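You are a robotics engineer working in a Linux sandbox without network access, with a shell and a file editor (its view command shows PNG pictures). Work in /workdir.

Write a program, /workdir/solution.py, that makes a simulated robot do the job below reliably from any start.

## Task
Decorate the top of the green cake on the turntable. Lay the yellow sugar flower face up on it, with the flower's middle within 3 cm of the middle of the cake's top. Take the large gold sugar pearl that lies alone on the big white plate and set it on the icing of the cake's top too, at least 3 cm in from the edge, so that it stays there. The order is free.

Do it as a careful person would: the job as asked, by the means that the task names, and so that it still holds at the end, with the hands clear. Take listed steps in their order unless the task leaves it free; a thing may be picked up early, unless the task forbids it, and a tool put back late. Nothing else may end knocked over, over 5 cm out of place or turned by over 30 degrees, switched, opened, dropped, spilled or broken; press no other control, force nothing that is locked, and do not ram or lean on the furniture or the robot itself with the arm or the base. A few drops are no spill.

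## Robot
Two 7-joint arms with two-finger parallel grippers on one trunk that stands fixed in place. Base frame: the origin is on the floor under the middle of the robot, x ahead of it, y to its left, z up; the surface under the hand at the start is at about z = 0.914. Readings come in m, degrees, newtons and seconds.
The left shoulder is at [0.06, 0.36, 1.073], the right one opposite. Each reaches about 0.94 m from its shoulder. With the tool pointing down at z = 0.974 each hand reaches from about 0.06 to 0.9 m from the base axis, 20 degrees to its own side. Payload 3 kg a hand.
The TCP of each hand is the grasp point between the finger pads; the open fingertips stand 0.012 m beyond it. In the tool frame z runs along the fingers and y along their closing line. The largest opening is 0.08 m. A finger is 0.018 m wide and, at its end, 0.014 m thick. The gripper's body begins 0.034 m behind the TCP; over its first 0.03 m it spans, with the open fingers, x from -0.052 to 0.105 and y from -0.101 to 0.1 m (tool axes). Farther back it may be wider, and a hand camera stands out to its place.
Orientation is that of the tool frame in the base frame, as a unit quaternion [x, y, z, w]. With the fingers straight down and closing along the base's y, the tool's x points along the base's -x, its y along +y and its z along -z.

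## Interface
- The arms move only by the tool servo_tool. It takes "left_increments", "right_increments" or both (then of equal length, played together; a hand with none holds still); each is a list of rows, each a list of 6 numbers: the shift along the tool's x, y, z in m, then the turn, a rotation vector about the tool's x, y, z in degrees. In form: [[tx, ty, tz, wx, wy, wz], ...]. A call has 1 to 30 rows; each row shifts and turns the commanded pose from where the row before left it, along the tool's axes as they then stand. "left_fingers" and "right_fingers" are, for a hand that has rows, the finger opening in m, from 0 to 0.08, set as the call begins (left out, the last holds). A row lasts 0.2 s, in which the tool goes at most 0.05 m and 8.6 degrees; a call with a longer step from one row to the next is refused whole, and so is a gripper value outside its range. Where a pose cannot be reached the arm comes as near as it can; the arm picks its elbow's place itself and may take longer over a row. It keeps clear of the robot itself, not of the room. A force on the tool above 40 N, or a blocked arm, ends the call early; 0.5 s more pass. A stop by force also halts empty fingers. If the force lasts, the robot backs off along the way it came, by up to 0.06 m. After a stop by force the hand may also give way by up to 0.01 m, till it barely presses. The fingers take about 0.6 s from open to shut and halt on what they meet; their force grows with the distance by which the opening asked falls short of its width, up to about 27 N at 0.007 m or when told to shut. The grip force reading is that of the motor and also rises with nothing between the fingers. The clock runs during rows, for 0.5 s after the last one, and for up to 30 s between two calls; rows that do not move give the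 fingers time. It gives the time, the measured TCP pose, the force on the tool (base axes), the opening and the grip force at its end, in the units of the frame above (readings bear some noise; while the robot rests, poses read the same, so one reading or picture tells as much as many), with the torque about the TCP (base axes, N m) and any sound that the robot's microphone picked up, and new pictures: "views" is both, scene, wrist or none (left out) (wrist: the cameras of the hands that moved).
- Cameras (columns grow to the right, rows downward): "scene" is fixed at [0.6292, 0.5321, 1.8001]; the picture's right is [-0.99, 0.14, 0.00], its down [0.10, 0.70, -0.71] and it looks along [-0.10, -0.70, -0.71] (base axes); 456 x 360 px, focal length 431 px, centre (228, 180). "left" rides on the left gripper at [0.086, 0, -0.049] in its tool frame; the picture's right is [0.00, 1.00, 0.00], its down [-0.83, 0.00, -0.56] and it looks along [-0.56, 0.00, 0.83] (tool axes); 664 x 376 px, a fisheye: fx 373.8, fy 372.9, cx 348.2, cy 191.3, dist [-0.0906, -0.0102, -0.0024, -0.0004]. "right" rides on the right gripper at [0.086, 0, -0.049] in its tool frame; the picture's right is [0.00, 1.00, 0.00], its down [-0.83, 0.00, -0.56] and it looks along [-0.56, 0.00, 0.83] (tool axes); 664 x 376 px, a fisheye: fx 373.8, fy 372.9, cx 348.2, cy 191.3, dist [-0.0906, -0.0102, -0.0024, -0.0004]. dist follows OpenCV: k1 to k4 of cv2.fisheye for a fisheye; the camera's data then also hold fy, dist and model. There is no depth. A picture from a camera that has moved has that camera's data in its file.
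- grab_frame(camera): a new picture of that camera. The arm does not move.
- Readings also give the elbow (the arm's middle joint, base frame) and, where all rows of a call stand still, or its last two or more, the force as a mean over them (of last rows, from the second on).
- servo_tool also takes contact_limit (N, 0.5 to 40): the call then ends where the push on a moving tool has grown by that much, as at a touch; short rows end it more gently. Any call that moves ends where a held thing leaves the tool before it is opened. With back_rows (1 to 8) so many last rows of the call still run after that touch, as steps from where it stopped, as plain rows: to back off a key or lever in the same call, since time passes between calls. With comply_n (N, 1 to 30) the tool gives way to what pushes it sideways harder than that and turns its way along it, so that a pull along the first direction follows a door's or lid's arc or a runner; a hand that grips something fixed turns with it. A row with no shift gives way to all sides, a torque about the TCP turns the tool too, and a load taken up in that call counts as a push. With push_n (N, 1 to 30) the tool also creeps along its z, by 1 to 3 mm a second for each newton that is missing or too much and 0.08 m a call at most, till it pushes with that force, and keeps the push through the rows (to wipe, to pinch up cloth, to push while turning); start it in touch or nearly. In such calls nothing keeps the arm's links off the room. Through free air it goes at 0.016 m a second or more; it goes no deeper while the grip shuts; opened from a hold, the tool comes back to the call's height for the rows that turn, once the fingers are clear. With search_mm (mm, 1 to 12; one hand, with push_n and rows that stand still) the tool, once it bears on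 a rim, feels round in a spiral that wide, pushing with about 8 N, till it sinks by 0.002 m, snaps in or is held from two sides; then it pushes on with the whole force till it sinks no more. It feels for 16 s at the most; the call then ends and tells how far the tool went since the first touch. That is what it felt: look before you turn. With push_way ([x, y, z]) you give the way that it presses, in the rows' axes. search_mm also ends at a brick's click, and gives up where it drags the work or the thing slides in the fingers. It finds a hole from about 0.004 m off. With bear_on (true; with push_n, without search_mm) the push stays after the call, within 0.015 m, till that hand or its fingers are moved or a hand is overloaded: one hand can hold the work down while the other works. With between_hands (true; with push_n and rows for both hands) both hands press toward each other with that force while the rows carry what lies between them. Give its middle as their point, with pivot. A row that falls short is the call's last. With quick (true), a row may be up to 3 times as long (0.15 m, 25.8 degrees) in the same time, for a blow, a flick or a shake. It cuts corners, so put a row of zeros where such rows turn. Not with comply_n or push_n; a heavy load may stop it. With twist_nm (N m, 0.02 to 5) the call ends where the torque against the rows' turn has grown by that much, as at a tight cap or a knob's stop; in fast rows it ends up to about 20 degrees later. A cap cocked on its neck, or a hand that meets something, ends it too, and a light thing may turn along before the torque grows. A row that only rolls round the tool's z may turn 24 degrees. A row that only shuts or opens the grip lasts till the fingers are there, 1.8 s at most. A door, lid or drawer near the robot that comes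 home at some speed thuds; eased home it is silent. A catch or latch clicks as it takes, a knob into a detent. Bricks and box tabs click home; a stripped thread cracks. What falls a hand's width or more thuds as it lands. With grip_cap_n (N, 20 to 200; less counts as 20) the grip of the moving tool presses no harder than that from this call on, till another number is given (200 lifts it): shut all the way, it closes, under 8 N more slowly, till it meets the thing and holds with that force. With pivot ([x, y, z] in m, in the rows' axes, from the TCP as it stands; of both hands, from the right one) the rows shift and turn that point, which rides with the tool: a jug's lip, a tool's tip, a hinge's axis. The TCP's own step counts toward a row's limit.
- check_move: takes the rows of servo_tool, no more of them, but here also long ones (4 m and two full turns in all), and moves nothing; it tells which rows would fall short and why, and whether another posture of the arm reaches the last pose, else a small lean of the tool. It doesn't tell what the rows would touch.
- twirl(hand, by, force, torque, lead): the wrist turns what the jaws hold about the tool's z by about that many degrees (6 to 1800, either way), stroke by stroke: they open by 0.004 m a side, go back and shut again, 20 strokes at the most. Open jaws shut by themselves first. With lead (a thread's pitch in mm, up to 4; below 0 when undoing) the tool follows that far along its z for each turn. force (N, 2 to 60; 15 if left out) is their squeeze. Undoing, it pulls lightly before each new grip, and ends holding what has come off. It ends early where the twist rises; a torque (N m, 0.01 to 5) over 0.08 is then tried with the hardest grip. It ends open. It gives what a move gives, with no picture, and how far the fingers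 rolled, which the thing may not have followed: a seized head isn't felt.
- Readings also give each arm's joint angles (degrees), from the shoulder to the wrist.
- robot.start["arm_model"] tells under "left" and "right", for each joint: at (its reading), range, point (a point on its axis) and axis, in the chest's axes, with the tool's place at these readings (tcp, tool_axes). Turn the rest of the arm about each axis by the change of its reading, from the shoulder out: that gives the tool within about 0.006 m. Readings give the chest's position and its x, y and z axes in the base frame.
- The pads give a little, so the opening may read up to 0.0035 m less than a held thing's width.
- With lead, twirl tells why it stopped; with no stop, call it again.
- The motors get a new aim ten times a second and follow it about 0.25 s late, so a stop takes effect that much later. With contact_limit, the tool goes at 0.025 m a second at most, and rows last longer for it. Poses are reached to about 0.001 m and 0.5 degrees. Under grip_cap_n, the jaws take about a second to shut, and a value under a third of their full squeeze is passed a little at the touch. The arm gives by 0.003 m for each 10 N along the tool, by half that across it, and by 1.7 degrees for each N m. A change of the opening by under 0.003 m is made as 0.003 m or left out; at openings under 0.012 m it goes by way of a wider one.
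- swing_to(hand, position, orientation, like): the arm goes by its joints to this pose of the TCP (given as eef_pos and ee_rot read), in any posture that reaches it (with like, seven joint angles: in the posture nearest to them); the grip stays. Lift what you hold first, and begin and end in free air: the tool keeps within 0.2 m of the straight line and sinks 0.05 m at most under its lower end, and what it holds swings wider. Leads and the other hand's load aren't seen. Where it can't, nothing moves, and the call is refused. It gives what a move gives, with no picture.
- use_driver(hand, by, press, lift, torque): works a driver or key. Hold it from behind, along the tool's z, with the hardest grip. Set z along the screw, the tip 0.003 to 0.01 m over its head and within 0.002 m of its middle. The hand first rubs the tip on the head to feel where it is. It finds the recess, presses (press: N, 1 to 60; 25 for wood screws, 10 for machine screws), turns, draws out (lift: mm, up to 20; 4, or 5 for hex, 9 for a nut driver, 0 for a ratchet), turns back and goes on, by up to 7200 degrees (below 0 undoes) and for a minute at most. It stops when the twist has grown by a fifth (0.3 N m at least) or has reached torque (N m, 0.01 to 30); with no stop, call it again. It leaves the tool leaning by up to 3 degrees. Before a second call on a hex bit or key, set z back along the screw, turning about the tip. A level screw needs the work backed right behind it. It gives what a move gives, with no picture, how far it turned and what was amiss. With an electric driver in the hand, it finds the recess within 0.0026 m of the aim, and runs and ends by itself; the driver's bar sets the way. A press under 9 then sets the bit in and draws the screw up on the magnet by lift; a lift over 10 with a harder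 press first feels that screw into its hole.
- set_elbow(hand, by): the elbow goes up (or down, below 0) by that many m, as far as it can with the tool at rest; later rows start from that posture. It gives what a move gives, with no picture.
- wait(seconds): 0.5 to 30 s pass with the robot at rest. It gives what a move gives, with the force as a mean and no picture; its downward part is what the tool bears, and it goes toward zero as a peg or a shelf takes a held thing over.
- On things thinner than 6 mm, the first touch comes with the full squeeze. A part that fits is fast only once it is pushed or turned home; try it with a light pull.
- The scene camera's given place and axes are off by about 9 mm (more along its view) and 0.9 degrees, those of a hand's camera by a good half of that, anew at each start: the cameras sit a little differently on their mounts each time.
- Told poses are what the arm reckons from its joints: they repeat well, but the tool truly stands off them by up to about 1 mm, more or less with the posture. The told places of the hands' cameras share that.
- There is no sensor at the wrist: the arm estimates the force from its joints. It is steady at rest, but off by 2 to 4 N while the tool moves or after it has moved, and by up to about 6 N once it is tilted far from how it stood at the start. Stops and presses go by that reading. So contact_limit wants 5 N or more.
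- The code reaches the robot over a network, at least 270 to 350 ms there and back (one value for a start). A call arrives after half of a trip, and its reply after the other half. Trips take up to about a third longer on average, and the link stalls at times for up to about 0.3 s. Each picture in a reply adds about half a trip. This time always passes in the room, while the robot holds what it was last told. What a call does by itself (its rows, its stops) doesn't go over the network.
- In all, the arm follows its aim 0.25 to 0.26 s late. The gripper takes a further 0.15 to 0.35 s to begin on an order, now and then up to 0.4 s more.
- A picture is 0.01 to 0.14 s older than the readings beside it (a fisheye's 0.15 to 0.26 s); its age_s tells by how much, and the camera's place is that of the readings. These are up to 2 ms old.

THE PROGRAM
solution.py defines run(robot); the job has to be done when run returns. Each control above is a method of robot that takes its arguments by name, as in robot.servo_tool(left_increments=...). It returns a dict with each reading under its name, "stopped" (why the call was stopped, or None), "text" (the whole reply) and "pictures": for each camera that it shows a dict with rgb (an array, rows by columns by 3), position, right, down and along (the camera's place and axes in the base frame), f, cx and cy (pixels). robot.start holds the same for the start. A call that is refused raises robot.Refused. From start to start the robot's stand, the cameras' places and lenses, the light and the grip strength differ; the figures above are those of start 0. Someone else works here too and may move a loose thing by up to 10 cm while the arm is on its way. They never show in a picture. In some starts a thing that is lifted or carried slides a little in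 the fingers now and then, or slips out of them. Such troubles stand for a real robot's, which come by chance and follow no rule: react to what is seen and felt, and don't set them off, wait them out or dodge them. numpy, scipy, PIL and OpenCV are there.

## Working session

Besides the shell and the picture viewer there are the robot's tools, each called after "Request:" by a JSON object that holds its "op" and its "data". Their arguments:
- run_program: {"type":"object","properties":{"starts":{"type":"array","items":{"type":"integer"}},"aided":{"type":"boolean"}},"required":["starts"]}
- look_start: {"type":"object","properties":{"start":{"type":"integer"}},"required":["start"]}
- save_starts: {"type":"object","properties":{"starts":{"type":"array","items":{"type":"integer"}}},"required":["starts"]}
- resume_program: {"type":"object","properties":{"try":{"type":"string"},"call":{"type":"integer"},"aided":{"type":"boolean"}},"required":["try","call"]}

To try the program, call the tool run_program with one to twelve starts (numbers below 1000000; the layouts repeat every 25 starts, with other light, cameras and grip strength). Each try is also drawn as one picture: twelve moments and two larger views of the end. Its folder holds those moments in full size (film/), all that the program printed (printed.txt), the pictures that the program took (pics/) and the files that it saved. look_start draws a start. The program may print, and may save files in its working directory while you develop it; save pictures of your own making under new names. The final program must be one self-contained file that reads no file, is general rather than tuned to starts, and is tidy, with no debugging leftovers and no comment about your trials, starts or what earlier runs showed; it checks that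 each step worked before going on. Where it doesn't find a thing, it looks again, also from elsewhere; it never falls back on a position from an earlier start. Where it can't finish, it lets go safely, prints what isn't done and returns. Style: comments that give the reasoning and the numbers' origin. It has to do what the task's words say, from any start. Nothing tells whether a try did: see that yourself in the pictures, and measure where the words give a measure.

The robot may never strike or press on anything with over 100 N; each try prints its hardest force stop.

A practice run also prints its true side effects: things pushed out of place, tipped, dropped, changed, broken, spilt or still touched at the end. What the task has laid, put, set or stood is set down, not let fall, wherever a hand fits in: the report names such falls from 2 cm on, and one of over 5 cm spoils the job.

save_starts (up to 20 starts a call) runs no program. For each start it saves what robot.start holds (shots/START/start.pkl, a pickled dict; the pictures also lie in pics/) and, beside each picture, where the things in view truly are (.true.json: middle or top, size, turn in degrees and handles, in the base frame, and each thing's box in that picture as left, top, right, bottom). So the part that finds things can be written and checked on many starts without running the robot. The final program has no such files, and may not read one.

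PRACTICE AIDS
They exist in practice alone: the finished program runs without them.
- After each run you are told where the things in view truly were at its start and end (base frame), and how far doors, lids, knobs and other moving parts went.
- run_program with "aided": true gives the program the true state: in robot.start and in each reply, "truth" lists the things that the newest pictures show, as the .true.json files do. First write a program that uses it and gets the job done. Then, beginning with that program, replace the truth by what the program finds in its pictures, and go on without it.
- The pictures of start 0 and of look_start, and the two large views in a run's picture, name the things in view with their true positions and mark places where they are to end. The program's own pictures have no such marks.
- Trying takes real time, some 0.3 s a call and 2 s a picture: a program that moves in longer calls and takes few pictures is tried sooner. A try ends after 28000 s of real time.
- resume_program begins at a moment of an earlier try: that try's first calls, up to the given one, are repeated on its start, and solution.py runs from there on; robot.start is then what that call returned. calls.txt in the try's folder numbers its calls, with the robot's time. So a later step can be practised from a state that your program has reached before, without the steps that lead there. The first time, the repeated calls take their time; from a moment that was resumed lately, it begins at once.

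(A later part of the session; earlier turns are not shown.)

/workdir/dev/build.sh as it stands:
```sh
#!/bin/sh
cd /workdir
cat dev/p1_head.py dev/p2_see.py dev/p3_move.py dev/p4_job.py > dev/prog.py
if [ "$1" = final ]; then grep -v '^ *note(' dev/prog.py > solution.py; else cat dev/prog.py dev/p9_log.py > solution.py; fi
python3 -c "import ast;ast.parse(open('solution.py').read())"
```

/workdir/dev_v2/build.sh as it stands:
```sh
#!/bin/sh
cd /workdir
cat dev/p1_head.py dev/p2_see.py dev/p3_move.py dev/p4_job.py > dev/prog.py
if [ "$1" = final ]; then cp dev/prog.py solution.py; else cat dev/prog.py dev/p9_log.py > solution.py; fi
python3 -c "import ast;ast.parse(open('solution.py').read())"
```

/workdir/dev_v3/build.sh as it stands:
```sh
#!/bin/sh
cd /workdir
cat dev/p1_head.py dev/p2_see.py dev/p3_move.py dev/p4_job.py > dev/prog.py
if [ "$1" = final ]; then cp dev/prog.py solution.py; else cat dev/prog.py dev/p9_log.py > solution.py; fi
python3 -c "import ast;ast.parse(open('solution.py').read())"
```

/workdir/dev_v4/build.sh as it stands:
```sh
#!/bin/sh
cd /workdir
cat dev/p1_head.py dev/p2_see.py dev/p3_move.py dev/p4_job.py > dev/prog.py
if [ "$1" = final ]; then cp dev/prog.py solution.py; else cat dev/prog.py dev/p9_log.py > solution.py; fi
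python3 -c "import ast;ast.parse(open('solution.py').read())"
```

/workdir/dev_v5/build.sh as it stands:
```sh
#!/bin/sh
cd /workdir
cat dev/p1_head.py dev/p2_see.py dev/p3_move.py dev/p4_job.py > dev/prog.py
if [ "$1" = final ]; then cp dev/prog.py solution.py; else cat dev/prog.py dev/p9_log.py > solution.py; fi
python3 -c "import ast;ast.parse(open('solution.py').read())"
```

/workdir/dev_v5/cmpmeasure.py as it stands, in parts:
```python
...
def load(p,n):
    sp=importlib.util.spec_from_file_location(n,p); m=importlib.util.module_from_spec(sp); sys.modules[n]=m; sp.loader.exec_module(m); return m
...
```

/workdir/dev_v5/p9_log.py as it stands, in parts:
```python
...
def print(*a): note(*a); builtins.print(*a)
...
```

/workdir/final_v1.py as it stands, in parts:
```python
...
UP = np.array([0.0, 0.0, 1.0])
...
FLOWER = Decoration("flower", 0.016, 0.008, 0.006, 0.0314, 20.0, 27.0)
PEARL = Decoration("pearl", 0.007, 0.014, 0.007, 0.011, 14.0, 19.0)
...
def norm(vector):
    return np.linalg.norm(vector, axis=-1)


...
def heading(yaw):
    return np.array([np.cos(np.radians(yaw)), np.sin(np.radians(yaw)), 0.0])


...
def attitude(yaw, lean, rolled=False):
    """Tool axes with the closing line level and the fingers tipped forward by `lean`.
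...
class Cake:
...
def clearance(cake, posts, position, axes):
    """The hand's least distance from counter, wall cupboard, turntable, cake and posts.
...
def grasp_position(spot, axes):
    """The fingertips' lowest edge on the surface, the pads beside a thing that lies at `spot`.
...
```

Request:
{"op": "run_program", "data": {"starts": [33,34,35,36,37,38,39,40,41,42], "aided": false}}

```text
start 33: the program ran to its end; ended at 172 s after 138 calls; force stops 0; side effects: none; picture: runs/029_start33/film.png
truly, at the start (base frame, m): yellow sugar flower middle [0.49, -0.1, 0.918], turned -90.0 degrees; cake top top [0.785, -0.147, 1.197], turned -90.0 degrees; large gold pearl middle [0.46, 0.11, 0.927], turned -90.0 degrees; green cake middle [0.785, -0.147, 1.122], turned -90.0 degrees
truly, at the end (base frame, m): yellow sugar flower middle [0.776, -0.15, 1.201], turned -126.0 degrees; cake top top [0.785, -0.147, 1.197], turned -90.0 degrees; top tool cabinet drawer middle [0.502, 0.485, 0.779], slid to 0.0 (shut 0.0, open 0.475); green cake middle [0.785, -0.147, 1.122], turned -90.0 degrees
truly, parts that move: top tool cabinet drawer slides from 0 (shut) to 475 (open) mm: 0 at the start, 0 to 0 on the way, 0 at the end; wide black brush bristles turns from 0 (shut) to 55 (open) degrees: 0.4 at the start, 0.4 to 0.4 on the way, 0.4 at the end; turntable platter turns from 0 (shut) to 360 (open) degrees: 0 at the start, -0.1 to 0 on the way, -0 at the end; wooden paint brush bristles turns from 0 (shut) to 55 (open) degrees: 0.3 at the start, 0.3 to 0.3 on the way, 0.3 at the end; fine red brush bristles turns from 0 (shut) to 55 (open) degrees: 0.3 at the start, 0.3 to 0.3 on the way, 0.3 at the end; third wall cupboard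 cupboard door turns from 0 (shut) to 94 (open) degrees: 0 at the start, 0 to 0 on the way, 0 at the end; left base cupboard door turns from 0 (shut) to 108 (open) degrees: 0 at the start, 0 to 0 on the way, 0 at the end
Setback: the flower is no longer where it was.
Done: the flower and the pearl lie on the cake.

start 34: the program ran to its end; ended at 170 s after 129 calls; force stops 0; side effects: none; picture: runs/029_start34/film.png
truly, at the start (base frame, m): yellow sugar flower middle [0.54, -0.1, 0.918], turned -90.0 degrees; cake top top [0.835, -0.146, 1.197], turned -90.0 degrees; large gold pearl middle [0.51, 0.11, 0.927], turned -90.0 degrees
truly, at the end (base frame, m): yellow sugar flower middle [0.825, -0.151, 1.201], turned -91.0 degrees; cake top top [0.835, -0.146, 1.197], turned -90.0 degrees
truly, parts that move: wide black brush bristles turns from 0 (shut) to 55 (open) degrees: 0.4 at the start, 0.4 to 0.4 on the way, 0.4 at the end; turntable platter turns from 0 (shut) to 360 (open) degrees: 0 at the start, 0 to 0.7 on the way, 0.2 at the end; wooden paint brush bristles turns from 0 (shut) to 55 (open) degrees: 0.3 at the start, 0.3 to 0.3 on the way, 0.3 at the end; top tool cabinet drawer slides from 0 (shut) to 475 (open) mm: 0 at the start, 0 to 0 on the way, 0 at the end; fine red brush bristles turns from 0 (shut) to 55 (open) degrees: 0.3 at the start, 0.3 to 0.3 on the way, 0.3 at the end; third wall cupboard cupboard door turns from 0 (shut) to 94 (open) degrees: 0 at the start, 0 to 0 on the way, 0 at the end
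Done: the flower and the pearl lie on the cake.

start 35: the program ran to its end; ended at 227 s after 169 calls; force stops 0; side effects: none; picture: runs/029_start35/film.png
truly, at the start (base frame, m): yellow sugar flower middle [0.54, -0.15, 0.918], turned -90.0 degrees; cake top top [0.835, -0.197, 1.197], turned -90.0 degrees
truly, at the end (base frame, m): yellow sugar flower middle [0.826, -0.202, 1.201], turned -90.0 degrees; cake top top [0.835, -0.197, 1.197], turned -92.0 degrees; large gold pearl middle [0.798, -0.157, 1.204], turned -55.0 degrees
truly, parts that move: wide black brush bristles turns from 0 (shut) to 55 (open) degrees: 0.4 at the start, 0.4 to 0.4 on the way, 0.4 at the end; turntable platter turns from 0 (shut) to 360 (open) degrees: 0 at the start, -1.6 to 0 on the way, -1.6 at the end; wooden paint brush bristles turns from 0 (shut) to 55 (open) degrees: 0.3 at the start, 0.3 to 0.3 on the way, 0.3 at the end; top tool cabinet drawer slides from 0 (shut) to 475 (open) mm: 0 at the start, 0 to 0 on the way, 0 at the end; fine red brush bristles turns from 0 (shut) to 55 (open) degrees: 0.3 at the start, 0.3 to 0.3 on the way, 0.3 at the end; third wall cupboard cupboard door turns from 0 (shut) to 94 (open) degrees: 0 at the start, 0 to 0 on the way, 0 at the end
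Setback: a move was cut short (stopped in row 9 (right hand): the held thing left the tool; the commanded pose is now the measured one).
Done: the flower and the pearl lie on the cake.

start 36: the program ran to its end; ended at 168 s after 131 calls; force stops 0; side effects: none; picture: runs/029_start36/film.png
truly, at the start (base frame, m): yellow sugar flower middle [0.49, -0.15, 0.918], turned -90.0 degrees; cake top top [0.785, -0.196, 1.197], turned -90.0 degrees; large gold pearl middle [0.46, 0.06, 0.927], turned -90.0 degrees
truly, at the end (base frame, m): yellow sugar flower middle [0.773, -0.199, 1.201], turned -90.0 degrees; cake top top [0.785, -0.196, 1.197], turned -90.0 degrees; large gold pearl middle [0.745, -0.155, 1.204], turned -126.0 degrees
truly, parts that move: wide black brush bristles turns from 0 (shut) to 55 (open) degrees: 0.4 at the start, 0.4 to 0.4 on the way, 0.4 at the end; turntable platter turns from 0 (shut) to 360 (open) degrees: 0 at the start, -0.1 to 0 on the way, -0 at the end; top tool cabinet drawer slides from 0 (shut) to 475 (open) mm: 0 at the start, 0 to 0 on the way, 0 at the end; fine red brush bristles turns from 0 (shut) to 55 (open) degrees: 0.3 at the start, 0.3 to 0.3 on the way, 0.3 at the end; wooden paint brush bristles turns from 0 (shut) to 55 (open) degrees: 0.3 at the start, 0.3 to 0.3 on the way, 0.3 at the end; third wall cupboard cupboard door turns from 0 (shut) to 94 (open) degrees: 0 at the start, 0 to 0 on the way, 0 at the end
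Done: the flower and the pearl lie on the cake.

start 37: the program ran to its end; ended at 174 s after 131 calls; force stops 0; side effects: none; picture: runs/029_start37/film.png
truly, at the start (base frame, m): yellow sugar flower middle [0.49, -0.1, 0.918], turned -90.0 degrees; cake top top [0.785, -0.146, 1.197], turned -90.0 degrees
truly, at the end (base frame, m): yellow sugar flower middle [0.775, -0.151, 1.201], turned -127.0 degrees; cake top top [0.785, -0.146, 1.197], turned -90.0 degrees; large gold pearl middle [0.749, -0.106, 1.204], turned -129.0 degrees; top tool cabinet drawer middle [0.502, 0.485, 0.779], slid to 0.0 (shut 0.0, open 0.475); wide black brush middle [0.564, 0.339, 0.919], turned -86.0 degrees
truly, parts that move: top tool cabinet drawer slides from 0 (shut) to 475 (open) mm: 0 at the start, 0 to 0 on the way, 0 at the end; wide black brush bristles turns from 0 (shut) to 55 (open) degrees: 0.4 at the start, 0.4 to 0.4 on the way, 0.4 at the end; wooden paint brush bristles turns from 0 (shut) to 55 (open) degrees: 0.3 at the start, 0.3 to 0.3 on the way, 0.3 at the end; turntable platter turns from 0 (shut) to 360 (open) degrees: 0 at the start, -0.2 to 0.1 on the way, 0.1 at the end; fine red brush bristles turns from 0 (shut) to 55 (open) degrees: 0.3 at the start, 0.3 to 0.3 on the way, 0.3 at the end; third wall cupboard cupboard door turns from 0 (shut) to 94 (open) degrees: 0 at the start, 0 to 0 on the way, 0 at the end
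Done: the flower and the pearl lie on the cake.

start 38: the program ran to its end; ended at 175 s after 132 calls; force stops 0; side effects: none; picture: runs/029_start38/film.png
truly, at the start (base frame, m): yellow sugar flower middle [0.49, -0.1, 0.918], turned -90.0 degrees; cake top top [0.785, -0.146, 1.197], turned -90.0 degrees; large gold pearl middle [0.46, 0.11, 0.927], turned -90.0 degrees
truly, at the end (base frame, m): yellow sugar flower middle [0.775, -0.151, 1.201], turned -125.0 degrees; cake top top [0.785, -0.146, 1.197], turned -90.0 degrees; large gold pearl middle [0.747, -0.106, 1.204], turned -130.0 degrees; top tool cabinet drawer middle [0.502, 0.485, 0.779], slid to 0.0 (shut 0.0, open 0.475); wide black brush middle [0.564, 0.339, 0.919], turned -86.0 degrees
truly, parts that move: top tool cabinet drawer slides from 0 (shut) to 475 (open) mm: 0 at the start, 0 to 0 on the way, 0 at the end; wide black brush bristles turns from 0 (shut) to 55 (open) degrees: 0.4 at the start, 0.4 to 0.4 on the way, 0.4 at the end; turntable platter turns from 0 (shut) to 360 (open) degrees: 0 at the start, 0 to 0.6 on the way, 0.2 at the end; wooden paint brush bristles turns from 0 (shut) to 55 (open) degrees: 0.3 at the start, 0.3 to 0.3 on the way, 0.3 at the end; fine red brush bristles turns from 0 (shut) to 55 (open) degrees: 0.3 at the start, 0.3 to 0.3 on the way, 0.3 at the end; third wall cupboard cupboard door turns from 0 (shut) to 94 (open) degrees: 0 at the start, 0 to 0 on the way, 0 at the end
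Setback: the pearl is no longer where it was.
Done: the flower and the pearl lie on the cake.

start 39: the program ran to its end; ended at 174 s after 125 calls; force stops 0; side effects: none; picture: runs/029_start39/film.png
truly, at the start (base frame, m): yellow sugar flower middle [0.49, -0.1, 0.918], turned -90.0 degrees; cake top top [0.785, -0.146, 1.197], turned -90.0 degrees; large gold pearl middle [0.46, 0.11, 0.927], turned -90.0 degrees
truly, at the end (base frame, m): yellow sugar flower middle [0.772, -0.152, 1.201], turned -123.0 degrees; cake top top [0.785, -0.146, 1.197], turned -91.0 degrees; large gold pearl middle [0.748, -0.106, 1.204], turned -130.0 degrees; top tool cabinet drawer middle [0.502, 0.485, 0.779], slid to 0.0 (shut 0.0, open 0.475); wide black brush middle [0.564, 0.339, 0.919], turned -86.0 degrees
truly, parts that move: top tool cabinet drawer slides from 0 (shut) to 475 (open) mm: 0 at the start, 0 to 0 on the way, 0 at the end; wide black brush bristles turns from 0 (shut) to 55 (open) degrees: 0.4 at the start, 0.4 to 0.4 on the way, 0.4 at the end; turntable platter turns from 0 (shut) to 360 (open) degrees: 0 at the start, -4.6 to 0.1 on the way, -1.4 at the end; wooden paint brush bristles turns from 0 (shut) to 55 (open) degrees: 0.3 at the start, 0.3 to 0.3 on the way, 0.3 at the end; fine red brush bristles turns from 0 (shut) to 55 (open) degrees: 0.3 at the start, 0.3 to 0.3 on the way, 0.3 at the end; third wall cupboard cupboard door turns from 0 (shut) to 94 (open) degrees: 0 at the start, 0 to 0 on the way, 0 at the end
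Done: the flower and the pearl lie on the cake.

start 40: the program ran to its end; ended at 172 s after 130 calls; force stops 0; side effects: none; picture: runs/029_start40/film.png
truly, at the start (base frame, m): yellow sugar flower middle [0.49, -0.1, 0.918], turned -90.0 degrees; cake top top [0.785, -0.146, 1.197], turned -90.0 degrees; large gold pearl middle [0.46, 0.11, 0.927], turned -90.0 degrees; green cake middle [0.785, -0.146, 1.122], turned -90.0 degrees
truly, at the end (base frame, m): yellow sugar flower middle [0.773, -0.151, 1.201], turned -126.0 degrees; cake top top [0.785, -0.146, 1.197], turned -90.0 degrees; large gold pearl middle [0.744, -0.106, 1.204], turned -130.0 degrees; top tool cabinet drawer middle [0.502, 0.485, 0.779], slid to 0.0 (shut 0.0, open 0.475); green cake middle [0.785, -0.146, 1.122], turned -90.0 degrees
truly, parts that move: top tool cabinet drawer slides from 0 (shut) to 475 (open) mm: 0 at the start, 0 to 0 on the way, 0 at the end; wide black brush bristles turns from 0 (shut) to 55 (open) degrees: 0.4 at the start, 0.4 to 0.4 on the way, 0.4 at the end; wooden paint brush bristles turns from 0 (shut) to 55 (open) degrees: 0.3 at the start, 0.3 to 0.3 on the way, 0.3 at the end; turntable platter turns from 0 (shut) to 360 (open) degrees: 0 at the start, -0.4 to 0.2 on the way, 0.1 at the end; fine red brush bristles turns from 0 (shut) to 55 (open) degrees: 0.3 at the start, 0.3 to 0.3 on the way, 0.3 at the end; third wall cupboard cupboard door turns from 0 (shut) to 94 (open) degrees: 0 at the start, 0 to 0 on the way, 0 at the end
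Done: the flower and the pearl lie on the cake.

start 41: the program ran to its end; ended at 172 s after 128 calls; force stops 0; side effects: none; picture: runs/029_start41/film.png
truly, at the start (base frame, m): yellow sugar flower middle [0.49, -0.1, 0.918], turned -90.0 degrees; cake top top [0.785, -0.147, 1.197], turned -90.0 degrees; large gold pearl middle [0.46, 0.11, 0.927], turned -90.0 degrees
truly, at the end (base frame, m): yellow sugar flower middle [0.774, -0.151, 1.202], turned -126.0 degrees; cake top top [0.785, -0.147, 1.197], turned -91.0 degrees; large gold pearl middle [0.748, -0.108, 1.204], turned -130.0 degrees; top tool cabinet drawer middle [0.502, 0.485, 0.779], slid to 0.0 (shut 0.0, open 0.475)
truly, parts that move: top tool cabinet drawer slides from 0 (shut) to 475 (open) mm: 0 at the start, 0 to 0 on the way, 0 at the end; wide black brush bristles turns from 0 (shut) to 55 (open) degrees: 0.4 at the start, 0.4 to 0.4 on the way, 0.4 at the end; turntable platter turns from 0 (shut) to 360 (open) degrees: 0 at the start, -0.8 to 0 on the way, -0.6 at the end; fine red brush bristles turns from 0 (shut) to 55 (open) degrees: 0.3 at the start, 0.3 to 0.3 on the way, 0.3 at the end; wooden paint brush bristles turns from 0 (shut) to 55 (open) degrees: 0.3 at the start, 0.3 to 0.3 on the way, 0.3 at the end; third wall cupboard cupboard door turns from 0 (shut) to 94 (open) degrees: 0 at the start, 0 to 0 on the way, 0 at the end
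Done: the flower and the pearl lie on the cake.

start 42: the program ran to its end; ended at 199 s after 145 calls; force stops 0; side effects: none; picture: runs/029_start42/film.png
truly, at the start (base frame, m): yellow sugar flower middle [0.54, -0.05, 0.918], turned -90.0 degrees; cake top top [0.835, -0.097, 1.197], turned -90.0 degrees; large gold pearl middle [0.51, 0.16, 0.927], turned -90.0 degrees
truly, at the end (base frame, m): yellow sugar flower middle [0.822, -0.099, 1.201], turned -125.0 degrees; cake top top [0.835, -0.097, 1.197], turned -91.0 degrees; large gold pearl middle [0.794, -0.056, 1.204], turned -129.0 degrees; top tool cabinet drawer middle [0.552, 0.535, 0.779], slid to 0.0 (shut 0.0, open 0.475); wide black brush middle [0.614, 0.388, 0.919], turned -86.0 degrees
truly, parts that move: top tool cabinet drawer slides from 0 (shut) to 475 (open) mm: 0 at the start, 0 to 0 on the way, 0 at the end; wide black brush bristles turns from 0 (shut) to 55 (open) degrees: 0.4 at the start, 0.4 to 0.4 on the way, 0.4 at the end; turntable platter turns from 0 (shut) to 360 (open) degrees: 0 at the start, -2.9 to 0 on the way, -0.6 at the end; wooden paint brush bristles turns from 0 (shut) to 55 (open) degrees: 0.3 at the start, 0.3 to 0.3 on the way, 0.3 at the end; fine red brush bristles turns from 0 (shut) to 55 (open) degrees: 0.3 at the start, 0.3 to 0.3 on the way, 0.3 at the end; third wall cupboard cupboard door turns from 0 (shut) to 94 (open) degrees: 0 at the start, 0 to 0 on the way, 0 at the end
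Setback: the arm fell short of a pose.
Setback: the arm fell short of a pose.
Setback: the arm fell short of a pose.
Setback: the arm fell short of a pose.
Setback: the arm fell short of a pose.
Setback: the arm fell short of a pose.
Setback: the arm fell short of a pose.
Done: the flower and the pearl lie on the cake.
```

View /workdir/runs/029_start42/film.png

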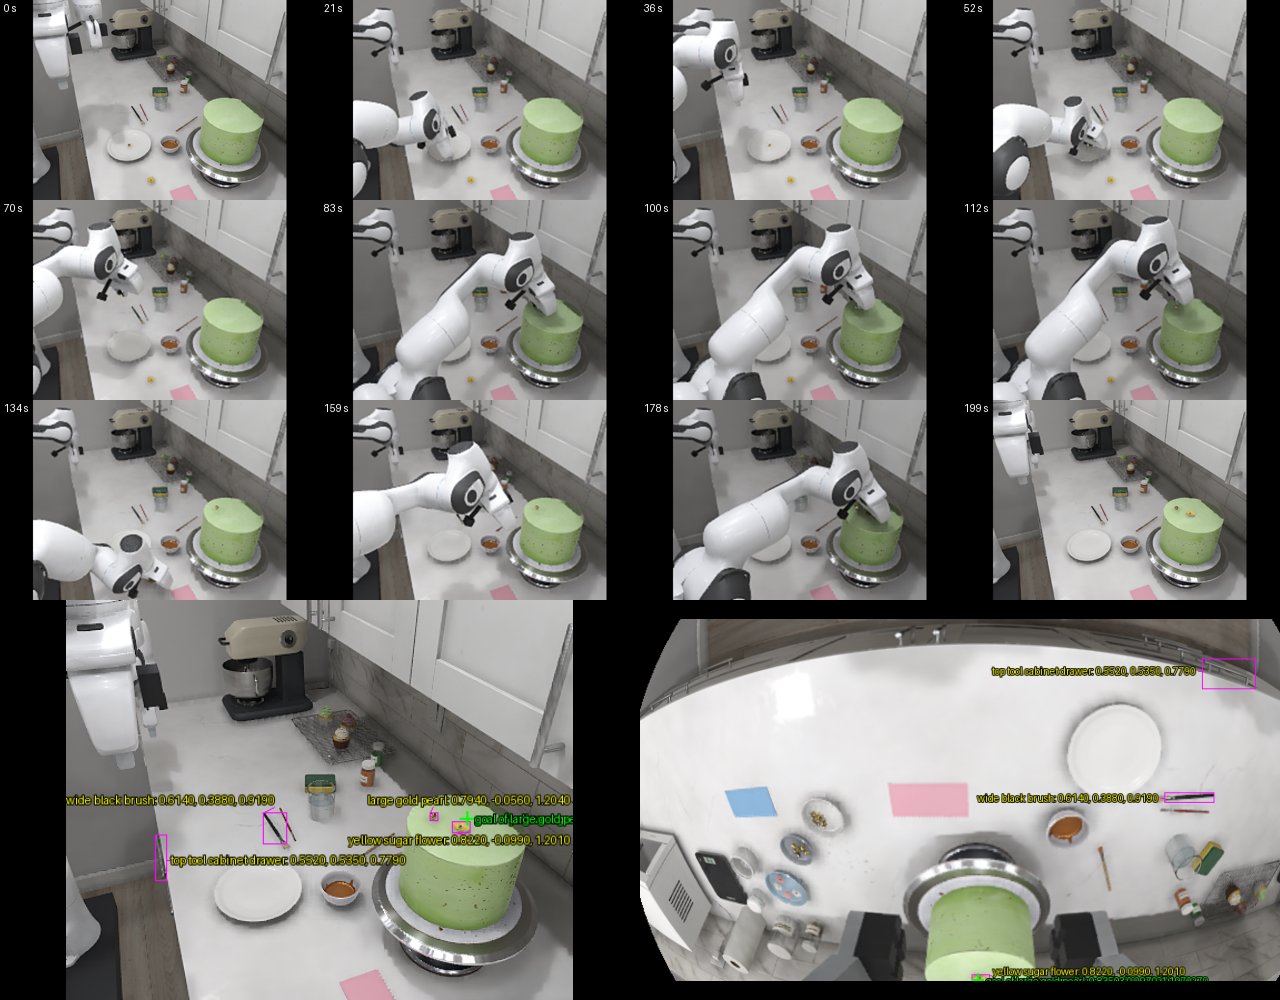

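```bash
cd /workdir; ls runs/029_start42 runs/029_start42/pics runs/029_start42/film; cut -c1-200 runs/029_start42/calls.txt | head -40
```

```text
runs/029_start42:
calls.txt
film
film.png
pics
printed.txt
solution.py

runs/029_start42/film:
00_0s.png
01_21s.png
02_36s.png
03_52s.png
04_70s.png
05_83s.png
06_100s.png
07_112s.png
08_134s.png
09_159s.png
10_178s.png
11_199s.png

runs/029_start42/pics:
000_left.json
000_left.png
000_right.json
000_right.png
000_scene.json
000_scene.png
005_right.json
005_right.png
008_right.json
008_right.png
012_right.json
012_right.png
015_right.json
015_right.png
019_right.json
019_right.png
022_right.json
022_right.png
026_right.json
026_right.png
029_right.json
029_right.png
033_right.json
033_right.png
036_right.json
036_right.png
040_right.json
040_right.png
055_right.json
055_right.png
066_right.json
066_right.png
108_right.json
108_right.png
111_right.json
111_right.png
115_right.json
115_right.png
131_right.json
131_right.png
142_right.json
142_right.png
167_right.json
167_right.png
171_right.json
171_right.png
1 3.4 s servo_tool
2 3.8 s check_move
3 6.5 s servo_tool
4 6.9 s grab_frame
5 7.5 s check_move
6 10.0 s servo_tool
7 10.4 s grab_frame
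8 10.9 s check_move
9 13.4 s servo_tool
10 13.7 s grab_frame
11 14.3 s check_move
12 16.8 s servo_tool
13 17.2 s grab_frame
14 17.8 s check_move
15 20.6 s servo_tool
16 20.9 s grab_frame
17 21.5 s check_move
18 23.6 s servo_tool
19 24.0 s grab_frame
20 24.6 s check_move
21 27.4 s servo_tool
22 27.8 s grab_frame
23 28.4 s check_move
24 31.1 s servo_tool
25 31.4 s grab_frame
26 31.9 s check_move
27 35.9 s servo_tool
28 36.3 s grab_frame
29 36.9 s check_move
30 40.1 s servo_tool
31 40.5 s grab_frame
32 41.2 s check_move
33 42.9 s servo_tool
34 43.3 s grab_frame
35 46.0 s servo_tool
36 47.2 s servo_tool
37 48.5 s servo_tool
38 49.7 s servo_tool
39 51.0 s servo_tool
40 52.3 s servo_tool
```

```bash
cd /workdir; sed -n 50,105p runs/029_start42/calls.txt | tr '\n' ';'; cat runs/029_start42/pics/066_right.json | head -c 1500
```

```text
50 64.0 s servo_tool;51 65.1 s servo_tool;52 67.2 s servo_tool;53 70.0 s servo_tool;54 73.3 s servo_tool;55 73.7 s grab_frame;56 77.2 s servo_tool;57 79.0 s servo_tool;58 80.4 s servo_tool;59 81.8 s servo_tool;60 83.3 s servo_tool;61 84.7 s servo_tool;62 85.9 s servo_tool;63 87.2 s servo_tool;64 88.5 s servo_tool;65 89.8 s servo_tool;66 91.5 s servo_tool;67 92.6 s servo_tool;68 94.3 s servo_tool;69 96.0 s servo_tool;70 97.1 s servo_tool;71 98.5 s servo_tool;72 100.2 s servo_tool;73 101.2 s servo_tool;74 102.7 s servo_tool;75 103.9 s servo_tool;76 105.0 s servo_tool;77 106.3 s servo_tool;78 107.5 s servo_tool;79 108.5 s servo_tool;80 110.0 s servo_tool;81 111.3 s servo_tool;82 112.4 s servo_tool;83 113.7 s servo_tool;84 114.9 s servo_tool;85 116.0 s servo_tool;86 117.3 s servo_tool;87 117.7 s check_move;88 120.4 s servo_tool;89 120.8 s grab_frame;90 121.4 s check_move;91 123.8 s servo_tool;92 124.2 s grab_frame;93 125.0 s check_move;94 126.7 s servo_tool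;95 127.1 s grab_frame;96 130.1 s servo_tool;97 131.4 s servo_tool;98 132.7 s servo_tool;99 133.9 s servo_tool;100 135.2 s servo_tool;101 136.4 s servo_tool;102 137.8 s servo_tool;103 139.1 s servo_tool;104 140.3 s servo_tool;105 141.6 s servo_tool;{"position": [0.537, -0.0929, 1.2519], "right": [0.0046, 1.0, 0.0053], "down": [0.5988, -0.007, 0.8009], "along": [0.8009, -0.0005, -0.5988], "f": 373.8, "cx": 348.2, "cy": 191.3, "fy": 372.9, "dist": [-0.0906, -0.0102, -0.0024, -0.0004], "model": "fisheye", "age_s": 0.19}
```

```bash
cd /workdir; sh dev/build.sh; echo
```

```text
(no output)
```

Request:
{"op": "run_program", "data": {"starts": [42], "aided": true}}

```text
start 42: the program ran to its end; ended at 199 s after 149 calls; force stops 0; side effects: none; picture: runs/030_start42/film.png
truly, at the start (base frame, m): yellow sugar flower middle [0.54, -0.05, 0.918], turned -90.0 degrees; cake top top [0.835, -0.097, 1.197], turned -90.0 degrees; large gold pearl middle [0.51, 0.16, 0.927], turned -90.0 degrees
truly, at the end (base frame, m): yellow sugar flower middle [0.825, -0.098, 1.201], turned -125.0 degrees; cake top top [0.835, -0.097, 1.197], turned -90.0 degrees; large gold pearl middle [0.794, -0.055, 1.204], turned -130.0 degrees; top tool cabinet drawer middle [0.552, 0.535, 0.779], slid to 0.0 (shut 0.0, open 0.475); wide black brush middle [0.614, 0.388, 0.919], turned -86.0 degrees
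truly, parts that move: top tool cabinet drawer slides from 0 (shut) to 475 (open) mm: 0 at the start, 0 to 0 on the way, 0 at the end; wide black brush bristles turns from 0 (shut) to 55 (open) degrees: 0.4 at the start, 0.4 to 0.4 on the way, 0.4 at the end; turntable platter turns from 0 (shut) to 360 (open) degrees: 0 at the start, 0 to 0 on the way, 0 at the end; wooden paint brush bristles turns from 0 (shut) to 55 (open) degrees: 0.3 at the start, 0.3 to 0.3 on the way, 0.3 at the end; fine red brush bristles turns from 0 (shut) to 55 (open) degrees: 0.3 at the start, 0.3 to 0.3 on the way, 0.3 at the end; third wall cupboard cupboard door turns from 0 (shut) to 94 (open) degrees: 0 at the start, 0 to 0 on the way, 0 at the end; left base cupboard door turns from 0 (shut) to 108 (open) degrees: 0 at the start, 0 to 0 on the way, 0 at the end
Setback: the arm fell short of a pose.
Setback: the arm fell short of a pose.
Setback: the arm fell short of a pose.
Setback: the arm fell short of a pose.
Setback: the arm fell short of a pose.
Setback: the arm fell short of a pose.
Setback: the arm fell short of a pose.
Setback: the flower is no longer where it was.
Done: the flower and the pearl lie on the cake.
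```

```bash
cd /workdir; grep -n "" runs/030_start42/log.txt | sed -n 60,135p | cut -c1-220
```

```text
60:   .60 r t=80.7 [0.795, -0.0546, 1.214] F=[0.4, -0.9, 0.9] w=0.0129 g=9.4   
61:   .61 r t=82.0 [0.7951, -0.0546, 1.2137] F=[0.4, -1.1, 0.8] w=0.0129 g=10.2   
62:   .62 r t=83.3 [0.7955, -0.0545, 1.2126] F=[-0.6, -1.3, 1.4] w=0.0129 g=9.3   
63:   .63 r t=84.5 [0.7952, -0.0547, 1.2119] F=[0.0, -0.3, 3.9] w=0.0129 g=9.7   
64:touch 2.0 [1.3, 0.9, 0.8, 1.4, 3.9]
65:   .64 r t=85.8 [0.7951, -0.0547, 1.2119] F=[-0.2, -0.4, 3.7] w=0.0129 g=9.9   
66:   .65 r t=87.0 [0.7952, -0.0547, 1.2132] F=[-1.0, -2.0, -0.2] w=0.0129 g=9.7   
67:   .66 r t=88.7 [0.7952, -0.0544, 1.2141] F=[-2.1, -1.9, -1.4] w=0.0259 g=0.0 0.026000000000000002  
68:   .67 r t=89.8 [0.7952, -0.0544, 1.2142] F=[-2.3, -2.0, -1.4] w=0.0259 g=0.2   
69:   .68 r t=91.6 [0.7886, -0.0551, 1.2278] F=[1.0, -1.5, -1.8] w=0.0259 g=0.0   [ 28  50 -11  25   1  87  22]
70:Setback: the arm fell short of a pose.
71:   .69 r t=93.2 [0.7887, -0.0551, 1.2288] F=[1.1, -0.4, -2.0] w=0.0399 g=0.0 0.04  
72:   .70 r t=94.3 [0.7887, -0.0551, 1.2287] F=[1.2, -0.4, -2.0] w=0.0399 g=0.0   
73:   .71 r t=95.6 [0.7849, -0.0556, 1.2355] F=[0.2, -2.6, 0.3] w=0.0399 g=0.1   [ 28  50 -10  24   0  88  22]
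74:Setback: the arm fell short of a pose.
75:   .72 r t=96.9 [0.7849, -0.0558, 1.2357] F=[0.4, -1.2, 0.8] w=0.0399 g=0.0 0.04  
76:   .73 r t=97.9 [0.7849, -0.0558, 1.2357] F=[0.3, -1.3, 0.9] w=0.0399 g=0.0   
77:   .74 r t=99.2 [0.7817, -0.0564, 1.2412] F=[0.3, -1.0, 0.1] w=0.0399 g=0.1   [ 28  47 -10  29   0  87  22]
78:Setback: the arm fell short of a pose.
79:   .75 r t=100.5 [0.7818, -0.0563, 1.2417] F=[-0.3, -0.8, 0.7] w=0.0399 g=0.1 0.04  
80:   .76 r t=101.6 [0.7816, -0.0564, 1.2418] F=[-0.3, -0.7, 0.8] w=0.0399 g=0.0   
81:   .77 r t=102.9 [0.779, -0.0566, 1.2461] F=[0.2, -0.9, 0.2] w=0.0399 g=0.0   [28 46 -9 28 -1 87 23]
82:Setback: the arm fell short of a pose.
83:   .78 r t=104.2 [0.779, -0.0568, 1.2466] F=[-1.1, -1.1, 0.5] w=0.0399 g=0.1 0.04  
84:   .79 r t=105.2 [0.779, -0.0567, 1.2467] F=[-1.0, -1.0, 0.6] w=0.0399 g=0.1   
85:   .80 r t=106.7 [0.7759, -0.0571, 1.2519] F=[1.2, -0.5, -0.1] w=0.0399 g=0.1   [28 47 -9 26 -1 89 23]
86:Setback: the arm fell short of a pose.
87:   .81 r t=108.1 [0.776, -0.0571, 1.2521] F=[1.0, -0.6, -0.1] w=0.0399 g=0.0 0.04  
88:   .82 r t=109.2 [0.776, -0.0571, 1.2521] F=[1.1, -0.7, -0.1] w=0.0399 g=0.0   
89:   .83 r t=110.4 [0.7727, -0.0575, 1.2573] F=[1.1, 0.1, -0.1] w=0.0399 g=0.1   [28 48 -9 24  0 90 23]
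90:Setback: the arm fell short of a pose.
91:   .84 r t=111.7 [0.7722, -0.0577, 1.2586] F=[-0.7, -1.8, 0.1] w=0.0399 g=0.0 0.04  
92:   .85 r t=112.8 [0.7723, -0.0577, 1.2585] F=[-0.7, -1.9, 0.0] w=0.0399 g=0.1   
93:   .86 r t=114.1 [0.7691, -0.0582, 1.2643] F=[-0.4, -1.4, 1.0] w=0.0399 g=0.0   [28 44 -9 29 -1 88 22]
94:Setback: the arm fell short of a pose.
95:   .88 r t=117.2 [0.4591, 0.0576, 1.2144] F=[2.0, -2.3, 2.0] w=0.0399 g=0.0   [46  3  0 94  0 83 47]
96:   pic 13 right
97:   TRUTH large gold pearl ([0.794, -0.055, 1.204], -130.0, 6)
98:   .91 r t=120.5 [0.5187, -0.0612, 1.0373] F=[0.5, 0.0, 1.0] w=0.0399 g=0.0   [ 38   2  -5 121   0  57   0]
99:   pic 14 right
100:   .94 r t=123.4 [0.5284, -0.0567, 0.9661] F=[-0.5, -0.2, -0.8] w=0.0519 g=0.2 0.052000000000000005  
101:   pic 15 right
102:   TRUTH yellow sugar flower ([0.464, -0.063, 0.918], -102.0, 0)
103:Setback: the flower is no longer where it was.
104:   .96 r t=125.2 [0.5284, -0.0566, 0.966] F=[-0.3, -0.3, -0.8] w=0.0519 g=0.1 0.0519  
105:   .97 r t=126.2 [0.5284, -0.0567, 0.9661] F=[-0.4, -0.2, -0.8] w=0.0519 g=0.1   
106:   .98 r t=128.5 [0.5142, -0.0665, 1.0127] F=[1.2, -0.6, 0.1] w=0.0519 g=0.1   [ 37  -4  -4 140   2  25  -5]
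107:   .100 r t=131.2 [0.4302, -0.0483, 1.2143] F=[0.5, -2.5, 0.4] w=0.0519 g=0.0   [ 39 -14   1 113   0  80  40]
108:   pic 16 right
109:   .103 r t=134.3 [0.4431, -0.077, 1.0372] F=[-0.5, -1.7, 0.3] w=0.0519 g=0.0   [ 40 -10  -3 135  -1  55   0]
110:   pic 17 right
111:   .106 r t=137.3 [0.4504, -0.0671, 0.9662] F=[0.1, -1.8, -0.2] w=0.0519 g=0.0 0.052000000000000005  [ 35  -6   1 151 -14  17  26]
112:   pic 18 right
113:flower far [ 0.4635 -0.0617  0.92  ] 0.0155 near [ 0.4624 -0.0625  0.92  ] 0.0156 tri [ 0.4641 -0.0615  0.9189] 0.0002 [ 24. 160.   0.]
114:   .108 r t=140.7 [0.4643, -0.0614, 0.9333] F=[-0.3, -0.9, 1.1] w=0.0519 g=0.0   [ 34   0   1 148 -18  12  28]
115:   .109 r t=142.0 [0.4643, -0.0614, 0.9324] F=[-1.0, -0.5, 1.4] w=0.0519 g=0.1   
116:   .110 r t=143.3 [0.4644, -0.0615, 0.9312] F=[0.7, -1.1, 1.0] w=0.0519 g=0.0   
117:   .111 r t=144.5 [0.4643, -0.0614, 0.9312] F=[0.3, -1.2, 0.9] w=0.0519 g=0.1   
118:   .112 r t=145.8 [0.4643, -0.0615, 0.9302] F=[-0.4, -1.4, 1.0] w=0.0519 g=0.1   
119:   .113 r t=147.1 [0.4641, -0.0612, 0.9292] F=[0.1, -0.3, 1.2] w=0.0519 g=0.0   
120:   .114 r t=148.4 [0.4641, -0.0611, 0.9292] F=[0.2, -0.4, 1.1] w=0.0519 g=0.1   
121:   .115 r t=149.7 [0.4643, -0.0614, 0.9282] F=[0.3, -1.6, 0.6] w=0.0519 g=0.1   
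122:   .116 r t=151.0 [0.4641, -0.0614, 0.9281] F=[-0.3, -1.2, 3.0] w=0.0519 g=0.0   
123:touch 0.8 [1.4, 1.0, 0.9, 1.0, 1.2, 1.1, 0.6, 3.0]
124:   .117 r t=152.3 [0.4641, -0.0615, 0.9281] F=[0.1, -1.4, 0.7] w=0.0519 g=0.1   
125:   .118 r t=153.6 [0.4641, -0.0614, 0.9281] F=[-0.1, -1.4, 0.5] w=0.0519 g=0.2   
126:   .119 r t=154.8 [0.4641, -0.0612, 0.9292] F=[-1.2, -0.2, 1.5] w=0.0519 g=0.1   
127:   pic 19 right
128:   .121 r t=156.9 [0.4644, -0.061, 0.9294] F=[-1.0, 0.3, -0.1] w=0.0312 g=1.4 0.0314  
129:   .122 r t=158.0 [0.4644, -0.061, 0.9294] F=[-1.2, 0.4, 0.0] w=0.0312 g=1.1   
130:   .123 r t=159.1 [0.4644, -0.061, 0.9294] F=[-1.0, 0.3, -0.2] w=0.0312 g=1.7   
131:   .124 r t=160.2 [0.4644, -0.061, 0.9294] F=[-1.0, 0.3, -0.2] w=0.0312 g=1.0   
132:   .125 r t=161.3 [0.4644, -0.061, 0.9294] F=[-1.1, 0.4, -0.2] w=0.0312 g=1.5   
133:pinch flower 0.0314 [np.float64(1.325), np.float64(1.325), np.float64(1.325), np.float64(1.325)] 0.0312
134:   .126 r t=163.6 [0.446, -0.069, 0.986] F=[-0.6, -1.0, 0.1] w=0.0312 g=1.6   [ 35 -10   2 151 -12  20  24]
135:   .127 r t=166.4 [0.4459, -0.07, 1.2152] F=[-0.4, -0.5, -2.2] w=0.0312 g=1.8   [ 39 -25  -1 129  -6  57  18]
```

```bash
cd /workdir; ls shots | tr '\n' ' '; python3 - <<'E'
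import json,glob,collections,pickle
c=collections.defaultdict(list)
for d in sorted(glob.glob('shots/*'),key=lambda s:int(s.split('/')[1])):
    for f in glob.glob(d+'/**/*.true.json',recursive=True):
        t=json.load(open(f))
        t=t if isinstance(t,list) else t.get('things',t)
        for x in t:
            if x['name']=='cake top':
                c[tuple(round(v,2) for v in x['top'])].append(int(d.split('/')[1]))
for k in sorted(c): print(k,sorted(set(c[k])))
s=pickle.load(open('shots/0/start.pkl','rb'))
print(json.dumps(s['arm_model']['right'],default=lambda a:a.tolist())[:1500])
E
sed -n 50,60p runs/030_start42/log.txt | cut -c1-200
```

```text
0 1 10 11 12 13 14 15 16 17 18 19 2 20 21 22 23 24 3 4 5 6 7 8 9 (0.79, -0.2, 1.2) [5, 11, 19, 21, 23, 24]
(0.79, -0.15, 1.2) [1, 4, 7, 8, 12, 13, 14, 15, 16, 20]
(0.83, -0.2, 1.2) [10, 18]
(0.83, -0.15, 1.2) [0, 3, 6, 9]
(0.83, -0.1, 1.2) [2, 17, 22]
{"at": [6.27, -19.29, 9.07, 86.83, 3.21, 112.19, 16.05], "range": [[-164.0, 164.0], [-99.0, 99.0], [-164.0, 164.0], [6.0, 174.0], [-164.0, 164.0], [-33.0, 179.0], [-209.0, 119.0]], "point": [[0.06, -0.36, 0.0], [0.06, -0.36, 0.0], [-0.0438, -0.3714, 0.2983], [0.0313, -0.3501, 0.3252], [0.3417, -0.2559, 0.5465], [0.3417, -0.2559, 0.5465], [0.4263, -0.2316, 0.4396]], "axis": [[0.0, 0.0, 1.0], [-0.1092, 0.994, 0.0], [-0.3284, -0.0361, 0.9439], [-0.2556, 0.9654, -0.052], [0.8898, 0.256, 0.3779], [-0.2764, 0.961, -0.0002], [0.0002, -0.0002, -1.0]], "slides": [false, false, false, false, false, false, false], "tcp": [0.4263, -0.2316, 0.3396], "tool_axes": [[-1.0, 0.0, -0.0002], [0.0, 1.0, -0.0002], [0.0002, -0.0002, -1.0]]}
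   .53 r t=66.4 [0.4985, 0.1526, 0.9925] F=[0.8, -0.9, -1.3] w=0.013 g=10.1   [ 49  20   1 108  -5  38  14]
   .54 r t=69.1 [0.4993, 0.1512, 1.2149] F=[0.4, -2.4, -0.3] w=0.013 g=10.0   [48 12  2 86 -4 68 12]
   .55 r t=72.2 [0.6364, -0.0941, 1.2345] F=[-1.0, 0.3, -1.0] w=0.013 g=9.4   [35  3 -8 96 -9 64 29]
   pic 12 right
   TRUTH large gold pearl ([0.635, -0.095, 1.227], -130.0, 5)
recheck Cake(top=array([ 0.8327, -0.0938,  1.1956]), radius=np.float64(0.10270409019434198), home=array([ 0.8369, -0.0938,  1.1956]))
room 0.027081428206018388 0.01607716433448947
   .57 r t=76.1 [0.7876, -0.0563, 1.2269] F=[-0.1, -3.1, 1.6] w=0.0129 g=9.7   [ 28  48 -11  28   1  87  22]
   .58 r t=78.2 [0.7955, -0.0544, 1.2145] F=[-3.1, -1.6, 1.2] w=0.0129 g=10.0   
   .59 r t=79.4 [0.7955, -0.0544, 1.2146] F=[-3.2, -1.8, 1.3] w=0.0129 g=9.7   
   .60 r t=80.7 [0.795, -0.0546, 1.214] F=[0.4, -0.9, 0.9] w=0.0129 g=9.4   
```

```bash
cd /workdir; cat > /tmp/reach.py <<'E'
import sys; sys.path.insert(0,'/workdir')
from final_v1 import *
def spare(p,ax):
    z=ax[:,2]; d=p-0.207*z-np.array([0.06,-0.36,1.073]); a=d@z; r=norm(d-a*z)
    return 0.7194-np.hypot(a,r-0.088)
for top in ([0.835,-0.097,1.196],[0.86,-0.07,1.196]):
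  top=np.array(top); cake=Cake(top,0.102,top); print(top)
  for thing,shifts in ((PEARL,[0.056*heading(135),0.056*heading(225)]),(FLOWER,[0.013*heading(200)])):
    for sh in shifts:
      for yaw,tip in ((0,0),(15,0),(0,4),(15,4),(0,8),(15,8),(25,8),(15,12)):
        ax=attitude(yaw,thing.place_lean+tip); p=grasp_position(top+sh,ax)
        print(thing.name,sh.round(3),yaw,tip,'room %.3f %.3f'%(clearance(cake,[],p+0.018*UP,ax),clearance(cake,[],p,ax)),'spare %.3f %.3f'%(spare(p,ax),spare(p+0.018*UP,ax)))
E
python3 /tmp/reach.py
```

```text
[ 0.835 -0.097  1.196]
pearl [-0.04  0.04  0.  ] 0 0 room 0.027 0.016 spare 0.001 -0.007
pearl [-0.04  0.04  0.  ] 15 0 room 0.011 0.016 spare 0.006 -0.002
pearl [-0.04  0.04  0.  ] 0 4 room 0.034 0.016 spare 0.015 0.008
pearl [-0.04  0.04  0.  ] 15 4 room 0.020 0.016 spare 0.021 0.013
pearl [-0.04  0.04  0.  ] 0 8 room 0.033 0.015 spare 0.029 0.022
pearl [-0.04  0.04  0.  ] 15 8 room 0.030 0.015 spare 0.036 0.028
pearl [-0.04  0.04  0.  ] 25 8 room 0.015 0.015 spare 0.036 0.029
pearl [-0.04  0.04  0.  ] 15 12 room 0.033 0.015 spare 0.050 0.042
pearl [-0.04 -0.04  0.  ] 0 0 room 0.013 0.016 spare 0.027 0.019
pearl [-0.04 -0.04  0.  ] 15 0 room 0.011 0.016 spare 0.030 0.022
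pearl [-0.04 -0.04  0.  ] 0 4 room 0.015 0.016 spare 0.042 0.034
pearl [-0.04 -0.04  0.  ] 15 4 room 0.014 0.016 spare 0.046 0.038
pearl [-0.04 -0.04  0.  ] 0 8 room 0.022 0.015 spare 0.056 0.049
pearl [-0.04 -0.04  0.  ] 15 8 room 0.016 0.015 spare 0.061 0.053
pearl [-0.04 -0.04  0.  ] 25 8 room 0.015 0.015 spare 0.060 0.052
pearl [-0.04 -0.04  0.  ] 15 12 room 0.019 0.015 spare 0.075 0.067
flower [-0.012 -0.004  0.   ] 0 0 room 0.022 0.015 spare 0.022 0.015
flower [-0.012 -0.004  0.   ] 15 0 room 0.007 0.015 spare 0.027 0.019
flower [-0.012 -0.004  0.   ] 0 4 room 0.027 0.015 spare 0.036 0.028
flower [-0.012 -0.004  0.   ] 15 4 room 0.017 0.015 spare 0.041 0.034
flower [-0.012 -0.004  0.   ] 0 8 room 0.021 0.014 spare 0.049 0.042
flower [-0.012 -0.004  0.   ] 15 8 room 0.022 0.014 spare 0.055 0.048
flower [-0.012 -0.004  0.   ] 25 8 room 0.011 0.014 spare 0.054 0.047
flower [-0.012 -0.004  0.   ] 15 12 room 0.017 0.013 spare 0.068 0.061
[ 0.86  -0.07   1.196]
pearl [-0.04  0.04  0.  ] 0 0 room 0.027 0.016 spare -0.030 -0.037
pearl [-0.04  0.04  0.  ] 15 0 room 0.011 0.016 spare -0.025 -0.032
pearl [-0.04  0.04  0.  ] 0 4 room 0.034 0.016 spare -0.016 -0.023
pearl [-0.04  0.04  0.  ] 15 4 room 0.020 0.016 spare -0.010 -0.017
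pearl [-0.04  0.04  0.  ] 0 8 room 0.033 0.015 spare -0.002 -0.009
pearl [-0.04  0.04  0.  ] 15 8 room 0.030 0.015 spare 0.005 -0.003
pearl [-0.04  0.04  0.  ] 25 8 room 0.015 0.015 spare 0.006 -0.002
pearl [-0.04  0.04  0.  ] 15 12 room 0.033 0.015 spare 0.019 0.012
pearl [-0.04 -0.04  0.  ] 0 0 room 0.013 0.016 spare -0.002 -0.010
pearl [-0.04 -0.04  0.  ] 15 0 room 0.011 0.016 spare 0.001 -0.006
pearl [-0.04 -0.04  0.  ] 0 4 room 0.015 0.016 spare 0.013 0.005
pearl [-0.04 -0.04  0.  ] 15 4 room 0.014 0.016 spare 0.017 0.009
pearl [-0.04 -0.04  0.  ] 0 8 room 0.022 0.015 spare 0.027 0.019
pearl [-0.04 -0.04  0.  ] 15 8 room 0.016 0.015 spare 0.031 0.024
pearl [-0.04 -0.04  0.  ] 25 8 room 0.015 0.015 spare 0.031 0.023
pearl [-0.04 -0.04  0.  ] 15 12 room 0.019 0.015 spare 0.046 0.038
flower [-0.012 -0.004  0.   ] 0 0 room 0.022 0.015 spare -0.008 -0.016
flower [-0.012 -0.004  0.   ] 15 0 room 0.007 0.015 spare -0.003 -0.010
flower [-0.012 -0.004  0.   ] 0 4 room 0.027 0.015 spare 0.005 -0.002
flower [-0.012 -0.004  0.   ] 15 4 room 0.017 0.015 spare 0.011 0.004
flower [-0.012 -0.004  0.   ] 0 8 room 0.021 0.014 spare 0.018 0.011
flower [-0.012 -0.004  0.   ] 15 8 room 0.022 0.014 spare 0.025 0.018
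flower [-0.012 -0.004  0.   ] 25 8 room 0.011 0.014 spare 0.025 0.018
flower [-0.012 -0.004  0.   ] 15 12 room 0.017 0.013 spare 0.037 0.031
```

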